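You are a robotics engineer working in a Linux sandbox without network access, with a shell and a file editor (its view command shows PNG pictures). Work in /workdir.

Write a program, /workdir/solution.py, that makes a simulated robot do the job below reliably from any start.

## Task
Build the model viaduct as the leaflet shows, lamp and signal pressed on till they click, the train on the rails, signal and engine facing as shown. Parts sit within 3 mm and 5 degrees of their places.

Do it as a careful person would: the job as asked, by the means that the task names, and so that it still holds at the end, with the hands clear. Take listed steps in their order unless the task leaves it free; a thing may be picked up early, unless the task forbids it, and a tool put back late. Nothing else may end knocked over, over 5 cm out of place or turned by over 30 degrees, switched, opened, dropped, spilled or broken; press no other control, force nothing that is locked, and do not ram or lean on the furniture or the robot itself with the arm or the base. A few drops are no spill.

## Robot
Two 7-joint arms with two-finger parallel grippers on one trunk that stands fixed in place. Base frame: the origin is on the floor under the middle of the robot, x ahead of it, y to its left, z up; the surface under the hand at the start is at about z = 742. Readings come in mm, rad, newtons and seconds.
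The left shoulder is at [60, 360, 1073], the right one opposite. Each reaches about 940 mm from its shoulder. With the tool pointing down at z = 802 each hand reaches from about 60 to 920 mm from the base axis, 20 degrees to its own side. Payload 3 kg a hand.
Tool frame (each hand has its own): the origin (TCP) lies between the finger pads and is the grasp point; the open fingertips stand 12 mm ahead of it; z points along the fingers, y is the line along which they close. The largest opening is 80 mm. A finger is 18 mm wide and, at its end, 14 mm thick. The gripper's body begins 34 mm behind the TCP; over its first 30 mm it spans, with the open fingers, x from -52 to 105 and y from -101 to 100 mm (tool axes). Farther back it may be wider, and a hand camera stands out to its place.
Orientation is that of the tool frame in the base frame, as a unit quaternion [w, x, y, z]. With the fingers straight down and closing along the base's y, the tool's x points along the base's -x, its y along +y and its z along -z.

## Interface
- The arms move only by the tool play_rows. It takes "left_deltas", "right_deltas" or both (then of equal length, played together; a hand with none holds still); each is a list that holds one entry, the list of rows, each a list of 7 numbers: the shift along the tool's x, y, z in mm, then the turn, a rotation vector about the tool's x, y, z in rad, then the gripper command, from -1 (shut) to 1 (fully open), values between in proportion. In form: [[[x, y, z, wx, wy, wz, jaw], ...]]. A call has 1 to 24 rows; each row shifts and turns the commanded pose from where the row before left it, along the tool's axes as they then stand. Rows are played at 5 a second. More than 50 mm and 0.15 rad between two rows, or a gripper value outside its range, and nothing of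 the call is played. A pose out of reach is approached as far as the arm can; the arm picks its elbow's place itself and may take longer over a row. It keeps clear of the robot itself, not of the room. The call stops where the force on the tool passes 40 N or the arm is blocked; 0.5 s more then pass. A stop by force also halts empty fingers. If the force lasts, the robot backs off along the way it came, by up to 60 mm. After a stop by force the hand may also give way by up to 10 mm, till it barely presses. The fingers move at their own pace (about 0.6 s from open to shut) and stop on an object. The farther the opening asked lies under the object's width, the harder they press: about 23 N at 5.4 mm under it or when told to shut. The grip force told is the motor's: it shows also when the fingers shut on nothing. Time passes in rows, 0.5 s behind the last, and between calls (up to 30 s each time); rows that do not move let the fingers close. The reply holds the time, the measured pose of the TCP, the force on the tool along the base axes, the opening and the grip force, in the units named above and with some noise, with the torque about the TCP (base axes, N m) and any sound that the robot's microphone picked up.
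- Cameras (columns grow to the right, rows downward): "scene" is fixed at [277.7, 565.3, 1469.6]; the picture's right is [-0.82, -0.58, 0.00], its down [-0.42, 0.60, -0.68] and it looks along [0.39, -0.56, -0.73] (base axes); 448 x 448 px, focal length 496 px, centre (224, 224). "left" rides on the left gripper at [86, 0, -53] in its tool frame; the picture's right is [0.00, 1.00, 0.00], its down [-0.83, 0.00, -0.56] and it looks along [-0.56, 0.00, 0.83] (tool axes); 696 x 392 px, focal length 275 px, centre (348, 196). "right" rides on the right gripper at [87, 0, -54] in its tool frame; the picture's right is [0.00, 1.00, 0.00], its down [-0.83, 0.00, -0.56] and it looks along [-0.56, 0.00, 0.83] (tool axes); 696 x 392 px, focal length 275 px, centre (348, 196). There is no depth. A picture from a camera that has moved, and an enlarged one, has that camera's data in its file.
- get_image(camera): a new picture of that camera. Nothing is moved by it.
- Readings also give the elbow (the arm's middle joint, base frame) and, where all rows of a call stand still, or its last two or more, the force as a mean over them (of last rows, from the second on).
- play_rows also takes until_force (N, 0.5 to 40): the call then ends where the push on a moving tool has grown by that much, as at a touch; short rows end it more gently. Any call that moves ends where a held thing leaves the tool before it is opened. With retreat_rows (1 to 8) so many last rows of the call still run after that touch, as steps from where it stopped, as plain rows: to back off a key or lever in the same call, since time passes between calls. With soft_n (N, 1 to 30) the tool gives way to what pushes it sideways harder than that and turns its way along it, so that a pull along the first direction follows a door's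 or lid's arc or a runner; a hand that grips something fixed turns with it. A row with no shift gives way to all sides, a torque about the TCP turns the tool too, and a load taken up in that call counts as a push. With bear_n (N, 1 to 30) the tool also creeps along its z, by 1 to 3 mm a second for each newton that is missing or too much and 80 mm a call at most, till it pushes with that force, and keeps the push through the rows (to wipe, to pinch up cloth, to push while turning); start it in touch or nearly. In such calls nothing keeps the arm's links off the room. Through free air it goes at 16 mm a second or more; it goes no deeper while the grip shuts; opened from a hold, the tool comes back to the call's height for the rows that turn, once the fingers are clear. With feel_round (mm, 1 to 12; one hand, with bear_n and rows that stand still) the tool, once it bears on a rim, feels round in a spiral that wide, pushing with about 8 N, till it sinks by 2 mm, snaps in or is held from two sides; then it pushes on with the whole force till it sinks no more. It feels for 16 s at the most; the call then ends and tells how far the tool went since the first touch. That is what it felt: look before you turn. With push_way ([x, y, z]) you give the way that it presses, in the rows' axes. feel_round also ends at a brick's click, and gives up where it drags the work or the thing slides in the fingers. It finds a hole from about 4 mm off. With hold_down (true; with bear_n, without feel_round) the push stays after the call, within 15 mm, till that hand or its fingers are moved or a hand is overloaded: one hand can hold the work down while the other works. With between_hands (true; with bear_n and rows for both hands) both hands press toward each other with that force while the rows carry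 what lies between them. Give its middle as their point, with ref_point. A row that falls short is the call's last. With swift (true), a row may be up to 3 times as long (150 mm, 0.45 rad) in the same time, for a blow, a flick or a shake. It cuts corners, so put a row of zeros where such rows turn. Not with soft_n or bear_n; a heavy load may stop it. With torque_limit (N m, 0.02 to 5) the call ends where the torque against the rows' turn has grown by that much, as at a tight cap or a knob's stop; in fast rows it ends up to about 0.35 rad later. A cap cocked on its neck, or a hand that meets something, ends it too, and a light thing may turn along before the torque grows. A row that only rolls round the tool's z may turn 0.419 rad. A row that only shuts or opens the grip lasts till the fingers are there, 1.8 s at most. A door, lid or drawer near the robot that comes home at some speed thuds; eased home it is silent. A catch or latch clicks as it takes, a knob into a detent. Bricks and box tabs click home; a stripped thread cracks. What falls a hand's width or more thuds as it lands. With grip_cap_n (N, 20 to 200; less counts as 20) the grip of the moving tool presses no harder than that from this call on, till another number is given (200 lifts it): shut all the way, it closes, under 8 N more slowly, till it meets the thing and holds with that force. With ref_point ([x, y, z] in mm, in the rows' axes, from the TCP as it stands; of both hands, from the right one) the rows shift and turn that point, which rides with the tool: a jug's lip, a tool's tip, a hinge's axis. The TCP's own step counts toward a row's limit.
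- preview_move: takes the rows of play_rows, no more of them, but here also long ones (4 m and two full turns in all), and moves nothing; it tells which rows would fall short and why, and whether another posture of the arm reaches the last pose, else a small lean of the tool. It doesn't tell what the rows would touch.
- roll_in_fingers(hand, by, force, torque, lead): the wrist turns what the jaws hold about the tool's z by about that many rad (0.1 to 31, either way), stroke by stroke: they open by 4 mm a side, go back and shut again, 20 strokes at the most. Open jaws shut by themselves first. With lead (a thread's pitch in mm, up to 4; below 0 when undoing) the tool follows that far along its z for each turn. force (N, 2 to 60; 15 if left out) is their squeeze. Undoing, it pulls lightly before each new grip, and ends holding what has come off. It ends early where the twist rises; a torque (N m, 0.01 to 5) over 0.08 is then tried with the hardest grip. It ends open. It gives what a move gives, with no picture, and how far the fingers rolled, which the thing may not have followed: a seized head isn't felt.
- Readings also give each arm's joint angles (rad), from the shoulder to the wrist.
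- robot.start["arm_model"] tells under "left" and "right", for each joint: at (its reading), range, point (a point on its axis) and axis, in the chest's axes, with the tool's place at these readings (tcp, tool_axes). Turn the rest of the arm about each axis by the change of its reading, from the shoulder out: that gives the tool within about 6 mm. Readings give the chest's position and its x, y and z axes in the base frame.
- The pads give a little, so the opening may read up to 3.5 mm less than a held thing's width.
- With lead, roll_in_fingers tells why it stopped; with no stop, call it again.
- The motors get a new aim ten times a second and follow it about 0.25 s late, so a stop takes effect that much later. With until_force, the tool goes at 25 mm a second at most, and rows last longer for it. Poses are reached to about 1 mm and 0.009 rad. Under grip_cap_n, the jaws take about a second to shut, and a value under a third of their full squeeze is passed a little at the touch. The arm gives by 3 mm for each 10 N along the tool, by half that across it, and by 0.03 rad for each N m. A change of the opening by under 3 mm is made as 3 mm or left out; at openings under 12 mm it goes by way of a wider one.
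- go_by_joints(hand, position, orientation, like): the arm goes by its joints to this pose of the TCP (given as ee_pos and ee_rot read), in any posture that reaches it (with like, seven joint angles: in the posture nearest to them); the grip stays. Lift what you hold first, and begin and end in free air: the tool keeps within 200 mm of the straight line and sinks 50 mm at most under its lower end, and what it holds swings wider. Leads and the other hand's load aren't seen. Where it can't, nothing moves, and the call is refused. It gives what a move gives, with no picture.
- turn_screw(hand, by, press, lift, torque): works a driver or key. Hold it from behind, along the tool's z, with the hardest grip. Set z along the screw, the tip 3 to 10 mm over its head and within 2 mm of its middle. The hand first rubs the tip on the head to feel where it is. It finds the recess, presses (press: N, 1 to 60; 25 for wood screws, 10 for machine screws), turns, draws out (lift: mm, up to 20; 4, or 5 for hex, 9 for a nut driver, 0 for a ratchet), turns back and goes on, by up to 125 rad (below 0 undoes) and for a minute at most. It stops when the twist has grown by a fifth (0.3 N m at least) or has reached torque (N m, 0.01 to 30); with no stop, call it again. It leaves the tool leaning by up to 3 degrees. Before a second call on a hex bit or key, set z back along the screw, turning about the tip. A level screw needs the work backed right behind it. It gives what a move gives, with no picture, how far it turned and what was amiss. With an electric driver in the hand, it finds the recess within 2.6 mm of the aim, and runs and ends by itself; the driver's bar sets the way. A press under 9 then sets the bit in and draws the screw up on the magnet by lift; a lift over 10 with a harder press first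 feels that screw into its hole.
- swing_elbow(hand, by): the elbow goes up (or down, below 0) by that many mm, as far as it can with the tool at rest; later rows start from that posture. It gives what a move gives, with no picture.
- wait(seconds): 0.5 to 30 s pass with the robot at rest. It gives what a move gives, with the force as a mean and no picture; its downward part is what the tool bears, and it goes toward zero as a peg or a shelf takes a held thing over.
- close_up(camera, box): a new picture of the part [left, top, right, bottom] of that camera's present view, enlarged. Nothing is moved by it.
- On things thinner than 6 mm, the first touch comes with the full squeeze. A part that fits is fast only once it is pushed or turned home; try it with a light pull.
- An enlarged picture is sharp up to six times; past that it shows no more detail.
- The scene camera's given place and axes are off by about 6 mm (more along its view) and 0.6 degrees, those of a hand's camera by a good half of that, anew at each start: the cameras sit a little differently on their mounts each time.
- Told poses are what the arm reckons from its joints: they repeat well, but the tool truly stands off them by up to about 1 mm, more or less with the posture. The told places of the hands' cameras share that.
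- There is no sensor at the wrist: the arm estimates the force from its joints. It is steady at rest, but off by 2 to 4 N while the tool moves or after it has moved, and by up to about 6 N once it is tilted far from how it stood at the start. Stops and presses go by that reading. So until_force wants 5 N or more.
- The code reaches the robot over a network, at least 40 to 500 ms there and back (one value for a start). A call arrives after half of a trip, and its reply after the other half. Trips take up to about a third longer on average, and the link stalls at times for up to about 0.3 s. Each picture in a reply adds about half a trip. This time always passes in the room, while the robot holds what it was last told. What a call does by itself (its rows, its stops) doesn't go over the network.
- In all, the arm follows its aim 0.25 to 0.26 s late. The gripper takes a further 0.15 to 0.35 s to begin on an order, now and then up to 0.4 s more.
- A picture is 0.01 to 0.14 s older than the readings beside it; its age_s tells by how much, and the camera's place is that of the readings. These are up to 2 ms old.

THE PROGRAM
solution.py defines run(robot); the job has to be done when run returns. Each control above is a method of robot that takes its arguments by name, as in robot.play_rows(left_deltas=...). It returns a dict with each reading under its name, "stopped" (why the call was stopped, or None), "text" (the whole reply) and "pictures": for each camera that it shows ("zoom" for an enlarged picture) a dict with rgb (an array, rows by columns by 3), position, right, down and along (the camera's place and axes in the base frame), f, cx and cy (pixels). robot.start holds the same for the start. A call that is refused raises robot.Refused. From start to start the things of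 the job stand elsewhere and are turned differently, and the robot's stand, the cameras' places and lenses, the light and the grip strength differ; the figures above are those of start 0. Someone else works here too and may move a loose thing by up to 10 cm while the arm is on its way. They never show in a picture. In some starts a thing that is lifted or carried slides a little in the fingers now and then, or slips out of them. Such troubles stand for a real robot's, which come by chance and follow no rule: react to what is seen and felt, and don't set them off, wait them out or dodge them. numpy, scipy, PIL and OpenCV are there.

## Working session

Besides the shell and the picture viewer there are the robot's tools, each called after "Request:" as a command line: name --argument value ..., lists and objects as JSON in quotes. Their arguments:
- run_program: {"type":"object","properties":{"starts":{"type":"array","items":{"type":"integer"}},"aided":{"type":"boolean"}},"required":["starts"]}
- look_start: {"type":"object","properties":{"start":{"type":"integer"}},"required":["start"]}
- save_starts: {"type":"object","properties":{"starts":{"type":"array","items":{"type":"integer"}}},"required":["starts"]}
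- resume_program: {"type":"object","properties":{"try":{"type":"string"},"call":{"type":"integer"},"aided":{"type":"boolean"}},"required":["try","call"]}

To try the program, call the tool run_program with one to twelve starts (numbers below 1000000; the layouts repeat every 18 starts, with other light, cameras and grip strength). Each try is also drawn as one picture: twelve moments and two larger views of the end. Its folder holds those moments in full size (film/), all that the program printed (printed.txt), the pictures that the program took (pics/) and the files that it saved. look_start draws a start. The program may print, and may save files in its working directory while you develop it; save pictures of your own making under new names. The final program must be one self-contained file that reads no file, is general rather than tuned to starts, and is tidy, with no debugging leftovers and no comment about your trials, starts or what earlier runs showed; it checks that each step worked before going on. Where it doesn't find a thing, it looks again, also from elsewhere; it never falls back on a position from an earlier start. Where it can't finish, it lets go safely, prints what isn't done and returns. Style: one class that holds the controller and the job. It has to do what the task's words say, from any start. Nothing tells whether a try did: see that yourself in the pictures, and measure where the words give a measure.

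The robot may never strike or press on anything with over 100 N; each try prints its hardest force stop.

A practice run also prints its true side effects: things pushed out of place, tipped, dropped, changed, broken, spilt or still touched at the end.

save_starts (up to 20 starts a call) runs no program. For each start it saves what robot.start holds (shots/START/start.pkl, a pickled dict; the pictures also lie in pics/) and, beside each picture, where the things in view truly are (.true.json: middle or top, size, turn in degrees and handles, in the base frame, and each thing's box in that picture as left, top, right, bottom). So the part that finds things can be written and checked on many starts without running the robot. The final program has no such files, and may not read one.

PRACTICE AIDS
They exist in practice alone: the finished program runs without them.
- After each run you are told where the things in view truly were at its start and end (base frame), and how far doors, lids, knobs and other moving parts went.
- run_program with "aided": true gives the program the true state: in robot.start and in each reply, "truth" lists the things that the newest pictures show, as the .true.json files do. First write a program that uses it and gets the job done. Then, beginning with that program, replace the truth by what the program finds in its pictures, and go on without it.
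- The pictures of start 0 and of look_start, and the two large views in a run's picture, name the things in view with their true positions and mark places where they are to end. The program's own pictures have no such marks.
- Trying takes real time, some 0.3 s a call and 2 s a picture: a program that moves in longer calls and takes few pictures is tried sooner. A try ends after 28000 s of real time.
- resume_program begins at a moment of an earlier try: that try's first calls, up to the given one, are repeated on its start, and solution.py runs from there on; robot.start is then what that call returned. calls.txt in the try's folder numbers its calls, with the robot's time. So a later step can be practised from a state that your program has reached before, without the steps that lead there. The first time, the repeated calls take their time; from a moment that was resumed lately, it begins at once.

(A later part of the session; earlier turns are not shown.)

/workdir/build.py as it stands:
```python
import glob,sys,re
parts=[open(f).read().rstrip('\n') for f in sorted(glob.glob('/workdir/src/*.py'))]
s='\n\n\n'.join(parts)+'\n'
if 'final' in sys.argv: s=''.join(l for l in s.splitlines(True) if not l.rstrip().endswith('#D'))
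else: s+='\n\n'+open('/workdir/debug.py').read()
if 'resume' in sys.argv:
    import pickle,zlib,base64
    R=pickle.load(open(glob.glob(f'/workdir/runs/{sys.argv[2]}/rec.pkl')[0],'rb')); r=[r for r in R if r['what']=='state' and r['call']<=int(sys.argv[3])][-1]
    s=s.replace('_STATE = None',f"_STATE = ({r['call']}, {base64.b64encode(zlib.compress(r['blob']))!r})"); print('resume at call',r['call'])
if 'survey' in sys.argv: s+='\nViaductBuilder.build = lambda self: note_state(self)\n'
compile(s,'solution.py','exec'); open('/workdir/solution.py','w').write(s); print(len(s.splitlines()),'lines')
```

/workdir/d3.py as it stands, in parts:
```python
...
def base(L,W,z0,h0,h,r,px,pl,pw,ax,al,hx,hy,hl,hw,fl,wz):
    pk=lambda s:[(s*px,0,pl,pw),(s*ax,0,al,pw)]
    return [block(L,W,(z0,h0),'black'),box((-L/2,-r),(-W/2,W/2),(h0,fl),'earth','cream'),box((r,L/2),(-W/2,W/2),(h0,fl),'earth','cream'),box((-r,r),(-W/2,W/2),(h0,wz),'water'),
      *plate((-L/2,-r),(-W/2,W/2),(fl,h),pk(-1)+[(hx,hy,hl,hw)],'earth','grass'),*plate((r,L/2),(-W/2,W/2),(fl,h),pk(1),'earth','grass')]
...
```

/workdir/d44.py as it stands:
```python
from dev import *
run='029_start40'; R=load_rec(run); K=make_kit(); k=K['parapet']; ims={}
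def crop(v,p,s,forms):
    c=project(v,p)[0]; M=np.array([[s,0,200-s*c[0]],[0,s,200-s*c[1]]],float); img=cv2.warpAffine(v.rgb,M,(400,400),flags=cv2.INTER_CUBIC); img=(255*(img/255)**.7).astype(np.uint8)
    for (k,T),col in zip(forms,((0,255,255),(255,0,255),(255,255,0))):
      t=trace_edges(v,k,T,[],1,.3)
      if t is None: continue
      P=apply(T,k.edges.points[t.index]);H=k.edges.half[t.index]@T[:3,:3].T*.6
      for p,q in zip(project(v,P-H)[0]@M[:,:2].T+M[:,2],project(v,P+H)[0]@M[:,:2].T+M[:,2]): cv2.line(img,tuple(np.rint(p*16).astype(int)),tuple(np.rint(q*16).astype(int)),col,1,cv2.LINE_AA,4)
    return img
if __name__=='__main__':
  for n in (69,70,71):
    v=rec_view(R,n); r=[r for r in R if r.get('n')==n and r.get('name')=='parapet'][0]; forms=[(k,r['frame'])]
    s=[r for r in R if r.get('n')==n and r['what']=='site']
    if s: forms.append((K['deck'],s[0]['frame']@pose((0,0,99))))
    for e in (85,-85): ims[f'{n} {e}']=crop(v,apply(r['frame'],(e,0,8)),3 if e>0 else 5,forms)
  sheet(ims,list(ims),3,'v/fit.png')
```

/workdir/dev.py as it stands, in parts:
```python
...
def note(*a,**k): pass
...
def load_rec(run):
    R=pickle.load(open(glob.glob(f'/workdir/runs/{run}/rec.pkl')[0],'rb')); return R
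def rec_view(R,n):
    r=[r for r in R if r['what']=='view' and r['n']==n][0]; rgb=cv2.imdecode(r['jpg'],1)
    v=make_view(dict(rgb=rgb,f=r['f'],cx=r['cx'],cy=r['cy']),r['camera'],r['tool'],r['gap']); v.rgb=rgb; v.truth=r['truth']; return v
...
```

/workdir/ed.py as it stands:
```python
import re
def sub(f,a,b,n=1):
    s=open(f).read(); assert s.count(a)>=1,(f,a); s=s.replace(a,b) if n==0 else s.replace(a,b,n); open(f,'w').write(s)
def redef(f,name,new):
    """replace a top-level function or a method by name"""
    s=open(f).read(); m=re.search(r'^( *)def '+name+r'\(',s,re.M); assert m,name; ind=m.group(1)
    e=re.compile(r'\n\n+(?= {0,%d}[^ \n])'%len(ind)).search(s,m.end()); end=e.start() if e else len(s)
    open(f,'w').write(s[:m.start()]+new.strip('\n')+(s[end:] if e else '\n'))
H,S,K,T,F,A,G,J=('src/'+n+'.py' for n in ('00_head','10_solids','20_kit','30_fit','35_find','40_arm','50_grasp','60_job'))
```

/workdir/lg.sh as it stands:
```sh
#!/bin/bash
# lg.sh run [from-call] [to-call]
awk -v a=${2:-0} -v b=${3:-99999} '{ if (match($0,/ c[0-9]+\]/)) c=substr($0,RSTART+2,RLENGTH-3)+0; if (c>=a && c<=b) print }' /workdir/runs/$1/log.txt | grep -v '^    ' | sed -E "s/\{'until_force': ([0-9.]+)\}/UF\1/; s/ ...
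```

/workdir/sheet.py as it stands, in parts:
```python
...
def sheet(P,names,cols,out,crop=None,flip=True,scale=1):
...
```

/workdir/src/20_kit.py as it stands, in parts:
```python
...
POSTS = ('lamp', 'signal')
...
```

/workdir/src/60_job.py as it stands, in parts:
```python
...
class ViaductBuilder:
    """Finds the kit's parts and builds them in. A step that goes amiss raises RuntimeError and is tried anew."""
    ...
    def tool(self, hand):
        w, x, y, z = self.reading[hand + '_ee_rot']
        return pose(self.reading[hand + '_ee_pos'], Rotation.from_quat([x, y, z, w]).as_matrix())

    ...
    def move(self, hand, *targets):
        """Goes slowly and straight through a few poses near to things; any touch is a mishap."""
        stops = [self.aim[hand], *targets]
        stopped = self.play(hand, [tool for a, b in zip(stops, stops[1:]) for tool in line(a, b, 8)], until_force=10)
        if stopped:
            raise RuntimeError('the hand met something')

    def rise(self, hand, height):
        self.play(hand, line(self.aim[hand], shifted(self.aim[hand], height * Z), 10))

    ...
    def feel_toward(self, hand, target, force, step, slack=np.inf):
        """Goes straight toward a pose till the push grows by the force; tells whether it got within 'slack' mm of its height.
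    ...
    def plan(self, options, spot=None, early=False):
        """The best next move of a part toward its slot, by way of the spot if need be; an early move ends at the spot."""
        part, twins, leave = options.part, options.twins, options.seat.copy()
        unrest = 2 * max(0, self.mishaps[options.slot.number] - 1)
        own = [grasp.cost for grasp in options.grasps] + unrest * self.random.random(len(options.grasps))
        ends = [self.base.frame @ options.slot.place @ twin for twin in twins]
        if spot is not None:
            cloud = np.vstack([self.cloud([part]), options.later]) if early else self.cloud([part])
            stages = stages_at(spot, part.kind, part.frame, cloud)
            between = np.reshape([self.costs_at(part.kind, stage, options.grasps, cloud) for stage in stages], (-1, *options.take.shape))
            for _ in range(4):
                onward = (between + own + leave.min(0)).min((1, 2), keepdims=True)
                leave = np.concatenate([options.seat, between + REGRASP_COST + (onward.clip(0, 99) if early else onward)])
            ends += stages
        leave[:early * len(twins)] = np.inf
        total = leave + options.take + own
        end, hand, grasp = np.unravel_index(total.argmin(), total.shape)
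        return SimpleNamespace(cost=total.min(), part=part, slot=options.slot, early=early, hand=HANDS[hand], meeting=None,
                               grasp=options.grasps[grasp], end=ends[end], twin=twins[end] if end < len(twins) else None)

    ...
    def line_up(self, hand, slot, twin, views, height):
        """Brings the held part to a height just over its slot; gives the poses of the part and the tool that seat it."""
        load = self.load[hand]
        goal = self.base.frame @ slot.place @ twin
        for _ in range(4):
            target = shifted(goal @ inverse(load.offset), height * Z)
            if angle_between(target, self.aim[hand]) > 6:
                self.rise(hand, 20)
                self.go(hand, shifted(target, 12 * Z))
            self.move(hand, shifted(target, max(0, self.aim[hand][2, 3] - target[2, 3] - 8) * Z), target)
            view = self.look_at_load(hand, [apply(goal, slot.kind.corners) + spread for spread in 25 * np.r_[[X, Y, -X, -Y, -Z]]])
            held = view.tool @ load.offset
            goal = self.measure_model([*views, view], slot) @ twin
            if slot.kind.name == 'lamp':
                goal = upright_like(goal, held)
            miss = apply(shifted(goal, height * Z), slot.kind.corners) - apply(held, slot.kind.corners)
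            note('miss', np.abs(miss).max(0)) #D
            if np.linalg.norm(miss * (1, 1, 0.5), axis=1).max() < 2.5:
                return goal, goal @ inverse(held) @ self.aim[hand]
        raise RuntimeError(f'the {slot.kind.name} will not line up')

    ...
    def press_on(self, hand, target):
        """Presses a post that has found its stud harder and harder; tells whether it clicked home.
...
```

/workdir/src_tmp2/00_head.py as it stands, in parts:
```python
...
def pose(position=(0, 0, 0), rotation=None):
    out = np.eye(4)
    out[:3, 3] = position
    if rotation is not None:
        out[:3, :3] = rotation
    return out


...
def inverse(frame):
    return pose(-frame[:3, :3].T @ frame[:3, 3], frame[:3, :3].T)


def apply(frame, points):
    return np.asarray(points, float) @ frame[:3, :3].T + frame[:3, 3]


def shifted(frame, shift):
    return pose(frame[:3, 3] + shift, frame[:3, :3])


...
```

View /workdir/v/fit.png

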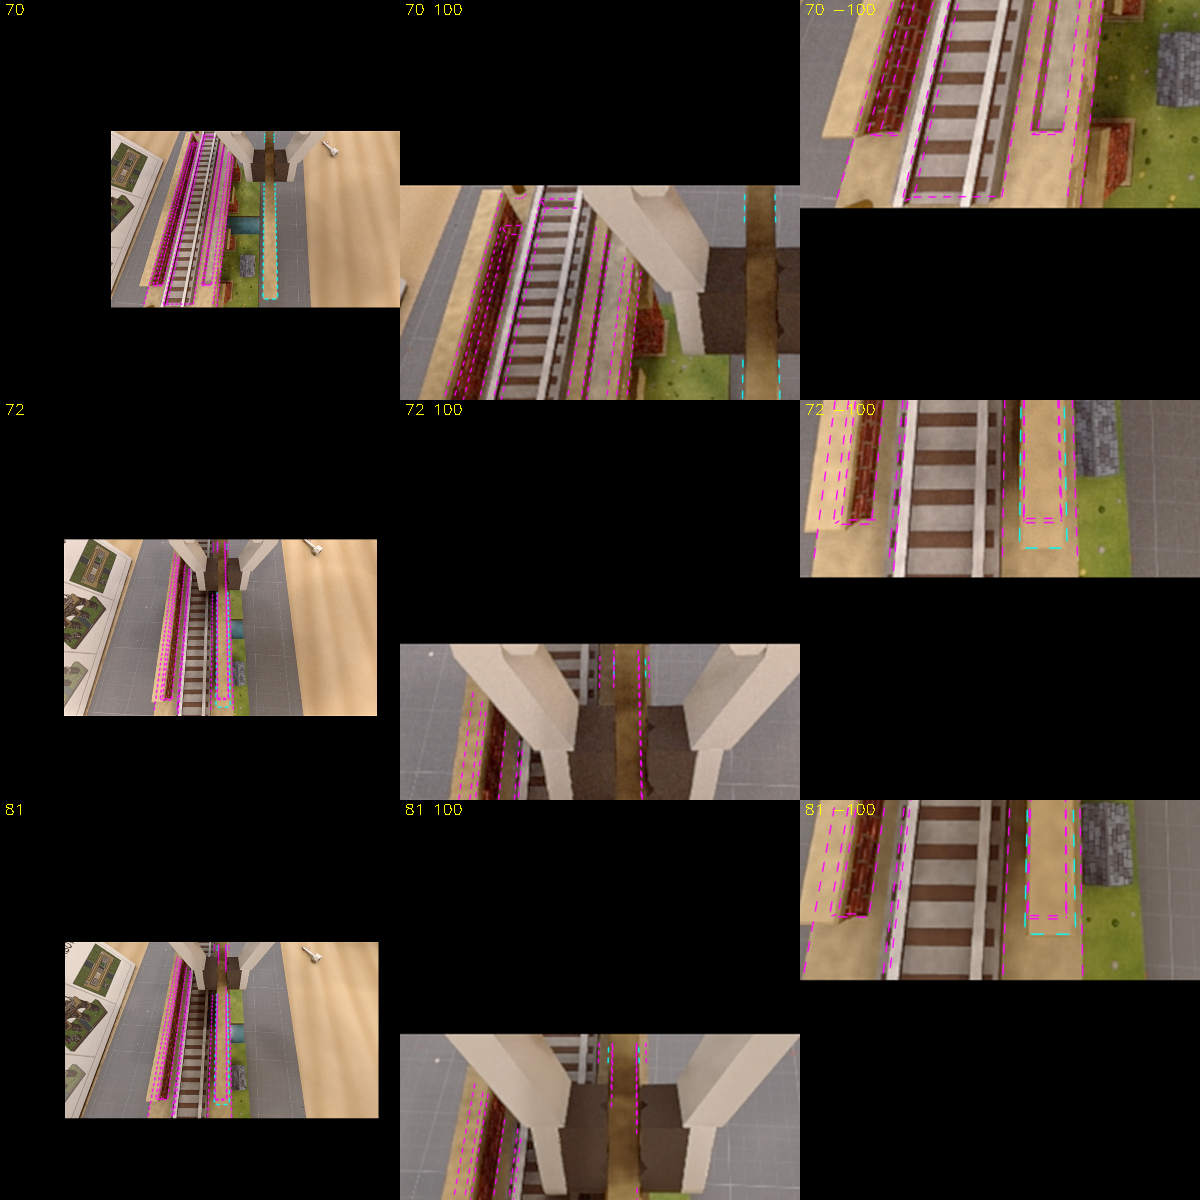

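```bash
cd /workdir && rm -rf src_tmp1 && cp -r src src_029 && cat > e70.py <<'E'
from ed import *
redef(J,'seat','''
    def land(self, hand, target, height):
        """Lowers the held part from a height at which it is clear of the model; gives how high it comes to rest."""
        if self.aim[hand][2, 3] < target[2, 3] + height - 5:
            self.rise(hand, target[2, 3] + height - self.aim[hand][2, 3])
        self.move(hand, shifted(target, (height - 1.5) * Z))
        self.feel_toward(hand, shifted(target, -2.5 * Z), 7, 1.5, slack=3)
        note('landed', self.tool(hand)[2, 3] - target[2, 3]) #D
        return self.tool(hand)[2, 3] - target[2, 3]

    def seat(self, hand, slot, target, height):
        """Lowers the held part into its slot; tells whether it went in.

        One that lands high may be on its pocket's rim, a long one with just one end: it is tried a little to the sides.
        """
        if slot.kind.name in POSTS:
            self.move(hand, shifted(target, (height - 1.5) * Z))
            return self.press_on(hand, target)
        first = self.land(hand, target, height)
        if first < (0.5 if slot.kind.radius > 70 else 2):
            return True
        for side in (X, -X) if first < 2 else (X, -X, Y, -Y):
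            if self.land(hand, shifted(target, 1.8 * self.base.frame[:3, :3] @ side), height) < min(2, first - 1.2):
                return True
        return first < 2 and self.land(hand, target, height) < 2
''')
sub(J,"""        for _ in range(4):
            target = shifted(goal @ inverse(load.offset), height * Z)""","""        for leeway in (2.5, 2.5, 3.2, 4):
            target = shifted(goal @ inverse(load.offset), height * Z)""")
sub(J,"axis=1).max() < 2.5:","axis=1).max() < leeway:")
E
python e70.py && python build.py && W=200 ./lg.sh 029_start40 | grep -n -A12 'load v70' | head -30; grep -n 'PLAN parapet' runs/029_start40/log.txt runs/029_start37/log.txt | cut -c1-160
```

```text
2421 lines
329:[c278] load v70 parapet 0.81 <563.6,66.2,880.1 yaw92.6 tilt0.6> d [-0.4 -2.4 0.6] [-0.7 0.1 -0.2]
330-[c278] site v70 asm 0.89 <640.4,74.4,742.1 yaw92.6 tilt0.2> d [-0.1 0. -0. ] [-0.1 0.1 -0.1]
331-[c279] play l 7 t=644 [619.1 79.2 900.8] err [-0.1 0.2 0.3] 0.38 F [-0.2, -0.8, 0.6] gap 7.30 el 1322 
332-[c280] play l 5 UF10 t=646 [618.8 79.3 888.6] err [-0.3 0.4 0.1] 0.29 F [-0.1, -0.6, 0.4] gap 7.30 el 1318 
333-[c281] load v71 parapet 0.86 <619.1,73.6,862.4 yaw93.1 tilt0.2> d [0. 0.1 0.1] [0.1 0.2 0. ]
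334-[c281] site v71 asm 0.88 <640.5,74.2,741.9 yaw92.6 tilt0.2> d [-0.1 -0. 0. ] [-0.1 0.1 -0. ]
335-[c281] miss [0.7 0.1 0.6]
336-[c282] play l 1 UF10 t=648 [619. 79.3 886.4] err [-0.1 0.4 -0.2] 0.26 F [0.0, -0.7, 0.5] gap 7.30 el 1316 
337-[c283] play l 11 UF7 t=651 [619.7 79.4 879.2] err [0.6 0.5 0. ] 0.72 F [0.6, -1.2, 0.7] gap 7.30 el 1313 STOP11
338-[c284] play l 6 UF7 t=653 [619.3 80. 878.9] err [0.2 1.1 0. ] 0.63 F [1.2, -0.4, 0.6] gap 7.30 el 1313 STOP6
339-[c285] play l 1 t=654 [618.9 79.8 878.8] err [-0.2 0.9 -0.1] 0.23 F [0.8, -1.0, -1.1] gap 17.20 el 1314 
340-[c286] play l 7 t=656 [619.1 79.7 923.5] err [ 0.4 0.4 -0.4] 0.23 F [0.4, -1.1, -1.8] gap 17.20 el 1332 
341-[c287] built v72 parapet 0.87 <618.9,73.6,851.4 yaw92.7 tilt0.4> d [-0.2 -0. 0.5] [0.6 0.1 0. ]
runs/029_start40/log.txt:318:[694s c267] PLAN parapet left cost 6.36 w 8.20 lean 15 15 from <529.8,-180.6,741.4 yaw82.0 tilt0.5> to slot
runs/029_start40/log.txt:343:[735s c287] PLAN parapet right cost 6.31 w 8.20 lean 15 15 from <646.8,-170.9,742.7 yaw93.5 tilt0.4> to slot
runs/029_start37/log.txt:326:[789s c274] PLAN parapet right cost 6.36 w 8.20 lean 15 15 from <564.3,-340.9,742.1 yaw90.8 tilt1.8> to slot
runs/029_start37/log.txt:349:[826s c292] PLAN parapet right cost 6.31 w 8.20 lean 15 15 from <628.1,-335.1,742.7 yaw94.5 tilt2.1> to slot
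runs/029_start37/log.txt:410:[930s c337] PLAN parapet left cost 6.31 w 8.20 lean 15 15 from <400.5,-121.5,739.9 yaw119.2 tilt0.3> to slot
```

```bash
cd /workdir && python - <<'E'
s=open('build.py').read()
s=s.replace("compile(s,","""if 'inject' in sys.argv: s+='''
_seat = ViaductBuilder.seat
def _off(self, hand, slot, target, height):
    o = {2: (0, 2.4), 4: (2.2, 0), 6: (-2.3, 0), 8: (2.6, 0), 9: (2.3, 0), 10: (-2.3, 0), 11: (0, -2.2), 14: (0, 2)}.get(slot.number, (0, 0))
    note('INJECT', slot.kind.name, o)
    return _seat(self, hand, slot, shifted(target, self.base.frame[:3, :2] @ o), height)
ViaductBuilder.seat = _off
'''
compile(s,""",1)
open('build.py','w').write(s)
E
python build.py inject
```

```text
2428 lines
```

Request:
run_program --starts '[30,47]'

```text
start 30: the program ran to its end; ended at 1532 s after 666 calls; force stops 0; side effects: none; picture: runs/030_start30/film.png
truly, at the start (base frame, mm): scenic river base middle [735.0, 5.0, 750.0], turned -90.0 degrees; tall brick abutment middle [515.0, 302.0, 755.0], turned 5.0 degrees; brick pier middle [750.0, 322.0, 771.0], turned -126.0 degrees; long brick parapet middle [665.0, -266.0, 751.0], turned -93.0 degrees; tall brick abutment middle [691.0, 185.0, 789.0], turned 136.0 degrees; brick pier middle [788.0, 253.0, 771.0], turned -101.0 degrees; long brick parapet middle [793.0, -234.0, 751.0], turned -4.0 degrees; brick arch middle [819.0, 184.0, 762.0], turned -5.0 degrees; brick arch middle [602.0, 208.0, 762.0], turned 126.0 degrees; brick arch middle [678.0, 273.0, 762.0], turned -96.0 degrees; viaduct deck middle [613.0, -16.0, 753.0], turned -94.0 degrees; railway track middle [608.0, -270.0, 748.0], turned -92.0 degrees; model steam engine middle [848.0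, -162.0, 762.0], turned -47.0 degrees; model coal wagon middle [765.0, -371.0, 756.0], turned -103.0 degrees; model lineside hut middle [815.0, 337.0, 757.0], turned 94.0 degrees; model lamp post middle [830.0, -333.0, 748.0], turned 77.0 degrees
truly, at the end (base frame, mm): scenic river base middle [736.0, 5.0, 750.0], turned -90.0 degrees; tall brick abutment middle [736.0, -101.0, 799.0], turned -90.0 degrees; brick pier middle [736.0, 40.0, 781.0], turned 90.0 degrees; long brick parapet middle [757.0, 9.0, 863.0], turned -90.0 degrees; tall brick abutment middle [735.0, 111.0, 799.0], turned 90.0 degrees; brick pier middle [736.0, -30.0, 781.0], turned 90.0 degrees; long brick parapet middle [714.0, 5.0, 860.0], turned 90.0 degrees; brick arch middle [736.0, 5.0, 826.0], turned -90.0 degrees; brick arch middle [736.0, -66.0, 826.0], turned 90.0 degrees; brick arch middle [735.0, 74.0, 826.0], turned -90.0 degrees; viaduct deck middle [735.0, 5.0, 852.0], turned -90.0 degrees; railway track middle [736.0, 5.0, 858.0], turned -90.0 degrees; model steam engine middle [735.0, -31.0, 881.0], turned -90.0 degrees; model coal wagon middle [736.0, 40.0, 875.0], turned -90.0 degrees; model lineside hut middle [691.0, 74.0, 767.0], turned 91.0 degrees; model lamp post middle [757.0, 108.0, 881.0], turned 90.0 degrees

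start 47: the program ran to its end; ended at 1055 s after 498 calls; force stops 0; side effects: none; picture: runs/030_start47/film.png
truly, at the start (base frame, mm): scenic river base middle [685.0, 95.0, 750.0], turned -95.0 degrees; tall brick abutment middle [664.0, 299.0, 789.0], turned -167.0 degrees; brick pier middle [735.0, 304.0, 771.0], turned -170.0 degrees; long brick parapet middle [605.0, -68.0, 751.0], turned 0.0 degrees; tall brick abutment middle [803.0, 287.0, 789.0], turned -146.0 degrees; brick pier middle [768.0, 388.0, 771.0], turned -71.0 degrees; long brick parapet middle [639.0, -200.0, 751.0], turned -28.0 degrees; brick arch middle [511.0, 430.0, 762.0], turned 71.0 degrees; brick arch middle [572.0, 354.0, 762.0], turned 0.0 degrees; brick arch middle [680.0, 384.0, 762.0], turned -46.0 degrees; viaduct deck middle [563.0, 85.0, 753.0], turned -90.0 degrees; railway track middle [511.0, -192.0, 747.0], turned -101.0 degrees; model steam engine middle [808.0, -295.0, 761.0], turned -113.0 degrees; model coal wagon middle [803.0, -112.0, 756.0], turned -99.0 degrees; model lineside hut middle [796.0, -52.0, 757.0], turned -126.0 degrees; model lamp post middle [575.0, -106.0, 748.0], turned 118.0 degrees
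truly, at the end (base frame, mm): scenic river base middle [686.0, 95.0, 750.0], turned -95.0 degrees; tall brick abutment middle [677.0, -11.0, 799.0], turned -95.0 degrees; brick pier middle [683.0, 60.0, 781.0], turned 85.0 degrees; long brick parapet middle [709.0, 94.0, 860.0], turned 85.0 degrees; tall brick abutment middle [695.0, 200.0, 799.0], turned 85.0 degrees; brick pier middle [689.0, 130.0, 781.0], turned -95.0 degrees; long brick parapet middle [666.0, 98.0, 860.0], turned -95.0 degrees; brick arch middle [686.0, 95.0, 826.0], turned 85.0 degrees; brick arch middle [681.0, 25.0, 826.0], turned -95.0 degrees; viaduct deck middle [687.0, 96.0, 852.0], turned -95.0 degrees; railway track middle [687.0, 96.0, 858.0], turned -95.0 degrees; model steam engine middle [684.0, 59.0, 881.0], turned -94.0 degrees; model coal wagon middle [690.0, 130.0, 875.0], turned -94.0 degrees; model lineside hut middle [647.0, 168.0, 767.0], turned -95.0 degrees; model lamp post middle [717.0, 197.0, 881.0], turned 85.0 degrees; model railway signal middle [701.0, -5.0, 882.0], turned -94.0 degrees
```

```bash
cd /workdir && for r in 030_start30 030_start47; do W=130 ./lg.sh $r | grep -E 'INJECT|landed|MISHAP|leant' | awk '{printf "%s ", $0; if ($0 ~ /MISHAP/) print ""} END {print ""}' | sed 's/\[c[0-9]*\] INJECT/\n/g; s/\[c[0-9]*\] landed//g'; done; W=170 ./lg.sh 030_start30 | grep -A22 'INJECT parapet (-2.3'
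```

```text
 abutment (0, 0)  1.21 
 abutment (0, 0)  0.12 
 pier (0, 2.4)  6.23  6.03  6.13  6.23  0.13 
 pier (0, 0)  -0.53 
 hut (2.2, 0)  6.08  5.87  4.48  5.78  5.77 
 hut (2.2, 0)  5.93  5.93  -0.06 
 arch (0, 0)  0.61 
 arch (-2.3, 0)  -0.13 
 arch (0, 0)  0.51 
 deck (2.6, 0)  4.46  4.47  -0.54 
 track (2.3, 0)  1.68  1.77  -0.92 
 parapet (-2.3, 0)  1.60  1.50  1.51  1.50 
 parapet (0, -2.2)  4.65  4.64  4.66  0.37 
 lamp (0, 0) 
 signal (0, 0) 
 wagon (0, 2)  1.59 [c515] MISHAP the wagon does not sit right 

 wagon (0, 2)  1.37 [c578] MISHAP the wagon does not sit right 

 engine (0, 0)  -0.48 
 wagon (0, 2)  -0.16 

 abutment (0, 0)  0.65 
 abutment (0, 0)  -0.40 
 pier (0, 2.4)  6.39  6.39  6.19  6.39  0.19 
 pier (0, 0)  -0.10 
 hut (2.2, 0)  0.04 
 arch (0, 0)  -0.27 
 arch (-2.3, 0)  0.07 
 arch (0, 0)  -0.13 
 deck (2.6, 0)  -0.10 
 track (2.3, 0)  1.18  1.17  -1.52 
 parapet (-2.3, 0)  0.51  1.72  0.91  1.01 
 parapet (0, -2.2)  -0.58 
 lamp (0, 0) 
 signal (0, 0) 
 wagon (0, 2)  2.25  2.33  2.36  2.26  0.43 
 engine (0, 0)  -1.11 
[c352] INJECT parapet (-2.3, 0)
[c353] play r 1 UF10 t=763 [758.4 1.2 888.2] err [-0.5 -0.4 0.1] 0.37 F [1.5, 0.0, -0.5] gap 7.10 el 1196 
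[c354] play r 11 UF7 t=766 [759.4 1.2 880.4] err [ 0.5 -0.4 0. ] 0.27 F [-0.6, -0.6, 1.7] gap 7.10 el 1190 STOP10
[c355] play r 5 UF7 t=767 [759.8 1.7 880.2] err [0.9 0.1 4.1] 0.25 F [-0.9, -0.6, 6.0] gap 7.10 el 1191 
[c355] landed 1.60
[c356] play r 4 t=769 [758.5 1.5 889.4] err [-0.4 -0.1 -0.2] 0.34 F [0.3, -0.3, -1.5] gap 7.10 el 1195 
[c357] play r 1 UF10 t=770 [758.8 0.1 888.1] err [-0.1 0.3 -0. ] 0.34 F [-0.2, 1.9, -1.9] gap 7.10 el 1195 
[c358] play r 11 UF7 t=773 [759.1 -0.6 880.4] err [ 0.2 -0.4 0. ] 0.34 F [0.2, -0.4, 0.2] gap 7.10 el 1192 STOP11
[c359] play r 5 UF7 t=774 [759.5 -0.1 880.1] err [0.6 0.1 4. ] 0.25 F [-0.7, -1.6, 5.4] gap 7.10 el 1191 
[c359] landed 1.50
[c360] play r 4 t=776 [758.5 -0.3 889.4] err [-0.4 -0.1 -0.2] 0.27 F [0.0, -0.3, -1.7] gap 7.10 el 1196 
[c361] play r 1 UF10 t=777 [759.3 3. 887.5] err [ 0.4 -0.4 -0.6] 0.21 F [1.4, 0.0, -2.5] gap 7.10 el 1193 
[c362] play r 11 UF7 t=780 [759.7 3.3 880.3] err [ 0.8 -0.1 0. ] 0.32 F [1.9, -0.9, 0.7] gap 7.10 el 1189 STOP11
[c363] play r 5 UF7 t=781 [759.8 3.3 880.1] err [ 0.9 -0.1 4. ] 0.45 F [1.7, 0.3, 5.3] gap 7.10 el 1190 
[c363] landed 1.51
[c364] play r 4 t=783 [759.2 3.2 889.5] err [ 0.3 -0.2 -0.1] 0.27 F [0.3, 1.5, -0.4] gap 7.10 el 1194 
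[c365] play r 1 UF10 t=784 [759.1 1.8 888.1] err [0.2 0.2 0. ] 0.27 F [1.1, 1.1, -0.5] gap 7.10 el 1193 
[c366] play r 11 UF7 t=787 [759.6 1.7 880.3] err [0.7 0.1 0. ] 0.32 F [-2.2, -0.1, 0.1] gap 7.10 el 1189 STOP11
[c367] play r 5 UF7 t=788 [759.4 1.6 880.1] err [0.5 0. 4. ] 0.45 F [-0.8, -1.4, 5.6] gap 7.10 el 1191 
[c367] landed 1.50
[c368] play r 1 t=790 [759.4 1.4 880.2] err [ 0.5 -0.2 4.1] 0.45 F [-0.8, -1.4, -1.0] gap 17.20 el 1192 
[c369] play r 7 t=792 [759. 1.7 920.9] err [-0.2 0.2 -3.4] 0.15 F [-0.3, -0.1, -2.0] gap 17.20 el 1206 
[c370] built v75 parapet 0.69 <758.6,7.4,851.4 yaw90.2 tilt0.6> d [0.4 2.9 0.3] [-0.2 -0. -0.2]
```

```bash
cd /workdir && export OMP_NUM_THREADS=1 OPENBLAS_NUM_THREADS=1 && W=170 ./lg.sh 030_start30 340 352 | grep -v play;  W=170 ./lg.sh 030_start47 | grep -B9 -A24 'INJECT parapet (-2.3' | cut -c1-130; cat > d46.py <<'E'
from d44 import *
ims={}
for run,ns in (('030_start30',(73,74)),('029_start40',(70,71))):
  R=load_rec(run)
  for n in ns:
    v=rec_view(R,n); r=[r for r in R if r.get('n')==n and r.get('name')=='parapet'][0]
    s=[r for r in R if r.get('n')==n and r['what']=='site'][0]
    e=85*np.sign(apply(inverse(s['frame']),v.camera[:3,3])[0]); e2=85*np.sign(apply(inverse(r['frame']),v.camera[:3,3])[0])
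    ims[f'{run} {n}']=crop(v,apply(s['frame'],(0,0,114)),0.55,[(k,r['frame']),(K['deck'],s['frame']@pose((0,0,99)))])
    ims[f'{run} {n} pocket']=crop(v,apply(s['frame'],(e,21.5,114)),5,[(k,r['frame']),(K['deck'],s['frame']@pose((0,0,99)))])
    ims[f'{run} {n} end']=crop(v,apply(r['frame'],(e2,0,18)),5,[(k,r['frame'])])
sheet(ims,list(ims),3,'v/fit.png')
E
python d46.py
```

```text
[c342] loose v72 parapet 1.02 <665.0,-268.7,742.7 yaw87.4 tilt1.8> d [ 0.2 -2.2 0.3] [ 0.2 0. -0. ]
[c349] load v73 parapet 0.64 <701.0,6.3,879.6 yaw90.3 tilt0.0> d [-0.5 2.4 -1.3] [0.1 0.2 0.2]
[c349] site v73 asm 0.83 <735.2,3.5,742.8 yaw-89.5 tilt0.6> d [-0.2 0. 0.1] [0.1 0.2 0.1]
[c352] load v74 parapet 0.74 <757.9,4.0,862.7 yaw90.4 tilt0.7> d [-0. -0.1 0. ] [-0. 0.1 0. ]
[c352] site v74 asm 0.75 <735.7,4.2,742.3 yaw-89.5 tilt0.5> d [0.1 0.1 0. ] [ 0. -0.1 0. ]
[c352] miss [0.4 0.6 1. ]
[c352] INJECT parapet (-2.3, 0)
[c279] play l 24 t=604 [590.9 101.5 859.6] err [-0.6 -0.1 0.1] 0.16 F [-1.1, -0.5, 0.3] gap 7.30 el 1314 
[c280] play l 7 t=606 [652.1 94.2 906.7] err [0. 0.8 0.1] 0.45 F [-0.2, 0.6, -1.6] gap 7.30 el 1299 
[c281] load v64 parapet 1.01 <651.5,96.5,881.4 yaw85.8 tilt1.3> d [-0.2 0.5 0.1] [ 1.4 -0.3 -0.1]
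[c281] site v64 asm 0.92 <685.5,93.0,742.0 yaw-94.4 tilt0.1> d [ 0. -0.1 -0. ] [ 0.1 -0. 0.1]
[c282] play l 7 t=609 [707.3 88.6 899.8] err [0. 0. 0.1] 0.37 F [-0.6, 1.6, -0.5] gap 7.30 el 1256 
[c283] play l 5 UF10 t=610 [707.3 89.4 888. ] err [0. 0.7 0.3] 0.49 F [-0.7, 0.6, 1.1] gap 7.30 el 1252 
[c284] load v65 parapet 1.02 <707.4,91.3,862.2 yaw85.9 tilt0.6> d [0. 0. 0.] [-0.6 -0.1 0. ]
[c284] site v65 asm 0.92 <685.9,93.0,741.7 yaw-94.4 tilt0.1> d [ 0.1 -0.3 0. ] [-0.1 -0.1 0. ]
[c284] miss [0.6 0.2 1.2]
[c284] INJECT parapet (-2.3, 0)
[c285] play l 1 UF10 t=612 [707.3 90.7 885.9] err [-0. -0.1 0.2] 0.24 F [0.4, 1.2, 0.6] gap 7.30 el 1251 
[c286] play l 11 UF7 t=615 [707.2 91.2 876.7] err [-0.1 0.4 3. ] 0.20 F [-1.1, 1.9, 5.5] gap 7.30 el 1248 
[c287] play l 1 UF7 t=616 [707.2 91.1 876.7] err [-0.1 0.3 3. ] 0.20 F [-1.0, 1.6, 5.5] gap 7.30 el 1248 
[c287] landed 0.51
[c288] play l 4 t=618 [707.2 91.2 887.5] err [-0.1 0.4 0.3] 0.24 F [-0.8, 1.9, 0.0] gap 7.30 el 1253 
[c289] play l 1 UF10 t=618 [707.4 89.1 886.1] err [0.2 0.1 0.4] 0.24 F [-1.9, 1.5, -0.3] gap 7.30 el 1250 
[c290] play l 11 UF7 t=621 [707.6 89.1 878.1] err [0.4 0.1 0. ] 0.61 F [-0.7, 0.2, 2.4] gap 7.30 el 1249 STOP11
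[c291] play l 5 UF7 t=623 [707.9 88.9 877.9] err [ 0.7 -0.1 4.2] 0.52 F [-0.3, 1.4, 7.7] gap 7.30 el 1248 
[c291] landed 1.72
[c292] play l 4 t=624 [707.3 89.2 886.7] err [ 0.1 0.2 -0.5] 0.27 F [-0.2, 0.0, 0.0] gap 7.30 el 1251 
[c293] play l 1 UF10 t=625 [707.2 92.5 886.1] err [-0.3 -0.1 0.4] 0.27 F [0.4, 1.0, 0.7] gap 7.30 el 1251 
[c294] play l 11 UF7 t=628 [707.4 92.1 877.1] err [-0.1 -0.5 3.4] 0.29 F [0.3, -0.5, 5.7] gap 7.30 el 1248 
[c295] play l 1 UF7 t=629 [707.4 92.1 877.1] err [-0.1 -0.5 3.4] 0.29 F [0.2, -0.5, 5.7] gap 7.30 el 1248 
[c295] landed 0.91
[c296] play l 4 t=631 [707.4 93. 887.2] err [-0.1 0.4 0. ] 0.27 F [-0.4, 0.6, -2.0] gap 7.30 el 1252 
[c297] play l 1 UF10 t=632 [707.4 90.9 886.6] err [0.1 0.1 0.9] 0.27 F [0.5, 2.0, -0.4] gap 7.30 el 1252 
[c298] play l 11 UF7 t=634 [707.7 91. 877.4] err [0.4 0.2 0. ] 0.27 F [-1.0, -0.1, 1.6] gap 7.30 el 1248 STOP11
[c299] play l 5 UF7 t=636 [707.6 90.6 877.2] err [ 0.3 -0.2 3.5] 0.20 F [-1.5, 1.2, 6.4] gap 7.30 el 1248 
[c299] landed 1.01
[c300] play l 1 t=638 [707.4 90.5 877.3] err [ 0.1 -0.3 3.6] 0.27 F [-1.0, 0.1, 1.1] gap 17.30 el 1248 
[c301] play l 7 t=640 [706.9 90.9 918.3] err [-0.9 0.3 -3.1] 0.27 F [-0.3, 0.7, -1.2] gap 17.30 el 1264 
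[c302] built v66 parapet 0.84 <706.8,92.5,850.2 yaw85.2 tilt0.5> d [-0.4 1.2 -0.5] [-0.5 0. -0.4]
[c302] state 264
[c302] PLAN parapet right cost 6.30 w 8.20 lean 15 15 from <639.3,-201.0,742.1 yaw151.9 tilt0.3> to slot
```

View /workdir/v/fit.png

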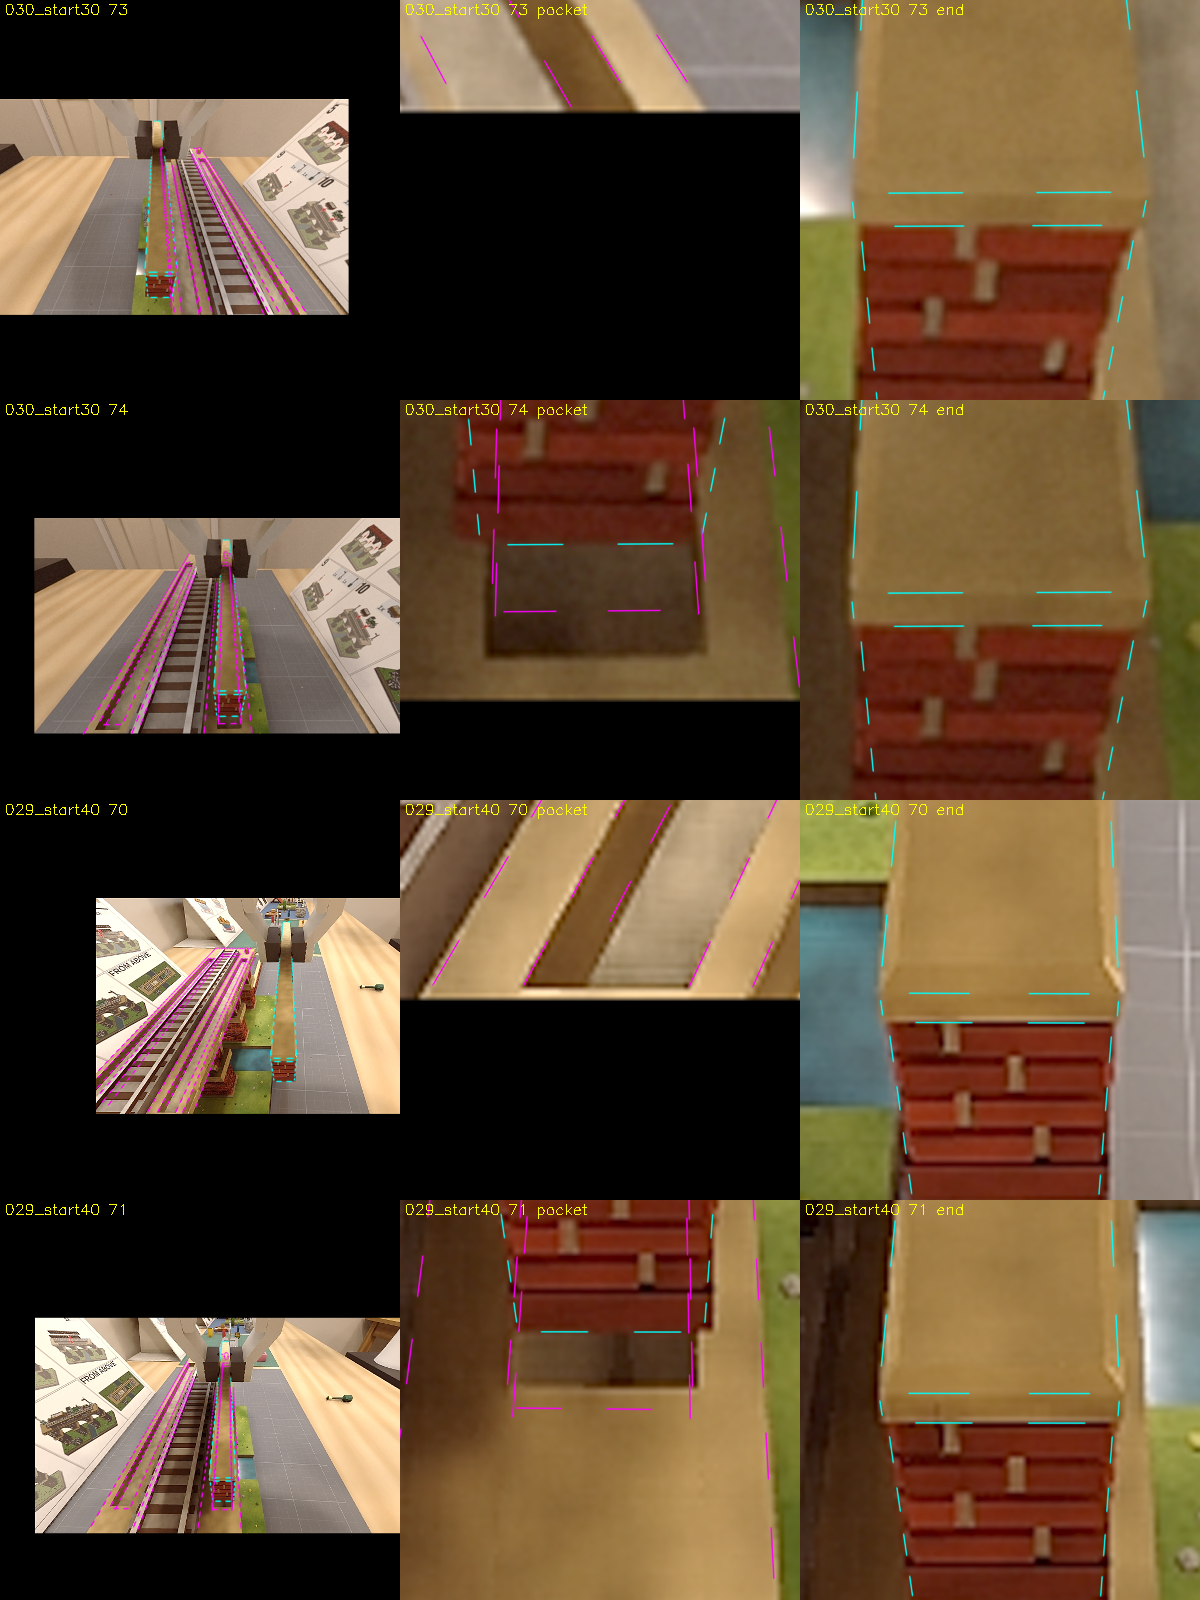

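```bash
cd /workdir && export OMP_NUM_THREADS=1 OPENBLAS_NUM_THREADS=1 && grep -n "def level_moves" -A6 src/*.py; sed -n 1,140p src/10_solids.py
```

```text
src/35_find.py:213:def level_moves(form, reach):
src/35_find.py-214-    return np.array([[reach, 0, 0, 0, 0, 0], [0, reach, 0, 0, 0, 0], [0, 0, 0, 0, 0, min(reach / form.radius, 0.2)]])
src/35_find.py-215-
src/35_find.py-216-
src/35_find.py-217-def settle(views, kind, frame, others, reach=4.0, loose=1.0):
src/35_find.py-218-    """Fits a thing that rests on a top to the pictures; gives its pose and how sure that is, 0 to 1.
src/35_find.py-219-
# ---------------------------------------------------------------- shapes made of convex solids

def solid(points, paint, top=None):
    """Convex hull of the points; 'top' is the paint of the faces that look up."""
    points = np.array(points, float)
    planes = []
    for plane in ConvexHull(points).equations:
        if not any(np.allclose(plane, other, atol=1e-4) for other in planes):
            planes.append(plane)
    planes = np.array(planes)
    on_plane = np.abs(points @ planes[:, :3].T + planes[:, 3]) < 1e-3
    edges = []
    for f, g in combinations(range(len(planes)), 2):
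        shared = np.flatnonzero(on_plane[:, f] & on_plane[:, g])
        if len(shared) == 2:
            edges.append((*shared, f, g))
    paints = [top if top and plane[2] > 0.6 else paint for plane in planes]
    return SimpleNamespace(points=points, planes=planes, edges=edges, on_plane=on_plane, paints=paints)


def box(xs, ys, zs, paint, top=None):
    return solid(list(product(xs, ys, zs)), paint, top)


def block(length, width, zs, paint, top=None, at=(0, 0), chamfer=(0, 0)):
    """Upright box about a centre, with its lower and upper edges chamfered."""
    levels = [(zs[0] + chamfer[0], 0), (zs[1] - chamfer[1], 0)]
    levels += [(z, cut) for z, cut in zip(zs, chamfer) if cut]
    return solid([(at[0] + a * (length / 2 - cut), at[1] + b * (width / 2 - cut), z)
                  for z, cut in levels for a in (-1, 1) for b in (-1, 1)], paint, top)


def lathe(profile, paint, at=(0, 0), sides=8, along_x=False):
    """Body turned from (radius, height) pairs about an upright axis, or about one along x at (y, z)."""
    angles = (np.arange(sides) + 0.5) * 2 * np.pi / sides
    points = np.array([(at[0] + r * np.cos(a), at[1] + r * np.sin(a), h) for r, h in profile for a in angles])
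    return solid(points[:, [2, 0, 1]] if along_x else points, paint)


def plate(xs, ys, zs, pockets, paint, top=None):
    """Slab with rectangular holes (x, y, length, width) through it, as a list of boxes."""
    cuts = sorted({*xs, *(x + s * length / 2 for x, _, length, _ in pockets for s in (-1, 1))})
    boxes = []
    for x0, x1 in zip(cuts, cuts[1:]):
        stops = sorted([*ys] + [y + s * width / 2 for x, y, length, width in pockets for s in (-1, 1)
                                if abs((x0 + x1) / 2 - x) < length / 2])
        boxes += [box((x0, x1), span, zs, paint, top) for span in zip(stops[::2], stops[1::2])
                  if span[1] - span[0] > 0.01]
    return boxes


def stack_planes(solids):
    planes = np.zeros((len(solids), max(len(s.planes) for s in solids), 4))
    planes[..., 3] = -1e6
    for row, s in zip(planes, solids):
        row[:len(s.planes)] = s.planes
    return planes


def clearance(planes, points):
    """Distance of each point from each solid: below zero inside, somewhat too small near corners."""
    flat = planes.reshape(-1, 4)
    return (points @ flat[:, :3].T + flat[:, 3]).reshape(len(points), *planes.shape[:2]).max(2)


def hidden(planes, points, eye, skin=0.25):
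    """Which points have a solid between them and the eye."""
    flat = planes.reshape(-1, 4)
    size = (len(points), *planes.shape[:2])
    ray = unit(eye - points)
    height = ((points + skin * ray) @ flat[:, :3].T + flat[:, 3] + 0.02).reshape(size)
    slope = (ray @ flat[:, :3].T).reshape(size)
    crossing = -height / np.where(np.abs(slope) < 1e-9, 1e-9, slope)
    enter = np.where(slope <= -1e-9, crossing, 0).max(2).clip(0)
    leave = np.where(slope > -1e-9, crossing, np.inf).min(2)
    return (enter < np.minimum(leave, np.linalg.norm(eye - points, axis=1)[:, None])).any(1)


def edge_samples(solids, planes, spacing):
    """Short pieces of the edges that show: middle, half length as a vector, both face normals, crispness."""
    def occupant(points):
        inside = clearance(planes, points) < 0
        return np.where(inside.any(1), inside.argmax(1), -1)

    rows, source = [], []
    for number, s in enumerate(solids):
        for i, j, f, g in s.edges:
            a, b = s.points[i], s.points[j]
            count = max(1, round(np.linalg.norm(b - a) / spacing))
            share = (np.arange(count) + 0.5) / count
            middles = a + np.outer(share, b - a)
            normals = s.planes[[f, g], :3]
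            buried, seamless, repainted = np.ones(count, bool), np.zeros(count, bool), np.zeros(count, bool)
            for face, normal, other in ((f, *normals), (g, *normals[::-1])):
                onward = 0.2 * unit(other - normal * (other @ normal))
                covered = occupant(middles - onward + 0.05 * normal) >= 0
                buried &= covered
                beyond = occupant(middles + onward - 0.05 * normal)
                flush = (beyond >= 0) & (occupant(middles + onward + 0.05 * normal) < 0) & ~covered
                for k in np.flatnonzero(flush):
                    neighbour = solids[beyond[k]]
                    same = neighbour.paints[np.argmax(neighbour.planes[:, :3] @ normal)] == s.paints[face]
                    seamless[k] |= same or beyond[k] < number
                    repainted[k] |= not same
            crisp = 1.0 if s.paints[f] != s.paints[g] else 0.5 * (normals[0] @ normals[1] < 0.5)
            for k in np.flatnonzero(~buried & ~seamless):
                rows.append([*middles[k], *(b - a) * 0.42 / count, *normals.ravel(), max(crisp, repainted[k])])
                source.append((number, i, j, share[k]))
    rows = np.array(rows)
    return SimpleNamespace(points=rows[:, :3], half=rows[:, 3:6], normals=rows[:, 6:12].reshape(-1, 2, 3),
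                           crisp=rows[:, 12], source=source)


def face_samples(solids, planes, spacing):
    """Evenly strewn points of the outer surface, with normal and paint."""
    random = np.random.default_rng(0)
    points, normals, paints = [], [], []
    for s in solids:
        for f, plane in enumerate(s.planes):
            corners = s.points[s.on_plane[:, f]]
            u = unit(corners[1] - corners[0])
            axes = np.array([u, np.cross(plane[:3], u)])
            flat = (corners - corners[0]) @ axes.T
            grid = np.array(list(product(*(np.arange(low + spacing * random.random(), high, spacing)
                                           for low, high in zip(flat.min(0), flat.max(0)))))).reshape(-1, 2)
            spots = corners[0] + grid @ axes
            spots = spots[(spots @ s.planes[:, :3].T + s.planes[:, 3]).max(1) < 1e-3]
            spots = spots[clearance(planes, spots + 0.1 * plane[:3]).min(1) > 0]
            points += list(spots)
            normals += [plane[:3]] * len(spots)
            paints += [s.paints[f]] * len(spots)
    return SimpleNamespace(points=np.array(points), normals=np.array(normals), paints=np.array(paints))


def body(solids):
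    """Just enough of a shape to block a view or bump into things."""
    corners = np.vstack([s.points for s in solids])
    low, high = corners.min(0), corners.max(0)
    return SimpleNamespace(solids=solids, planes=stack_planes(solids), corners=corners, low=low, high=high,
                           centre=(low + high) / 2, radius=np.linalg.norm(high - low) / 2)
```

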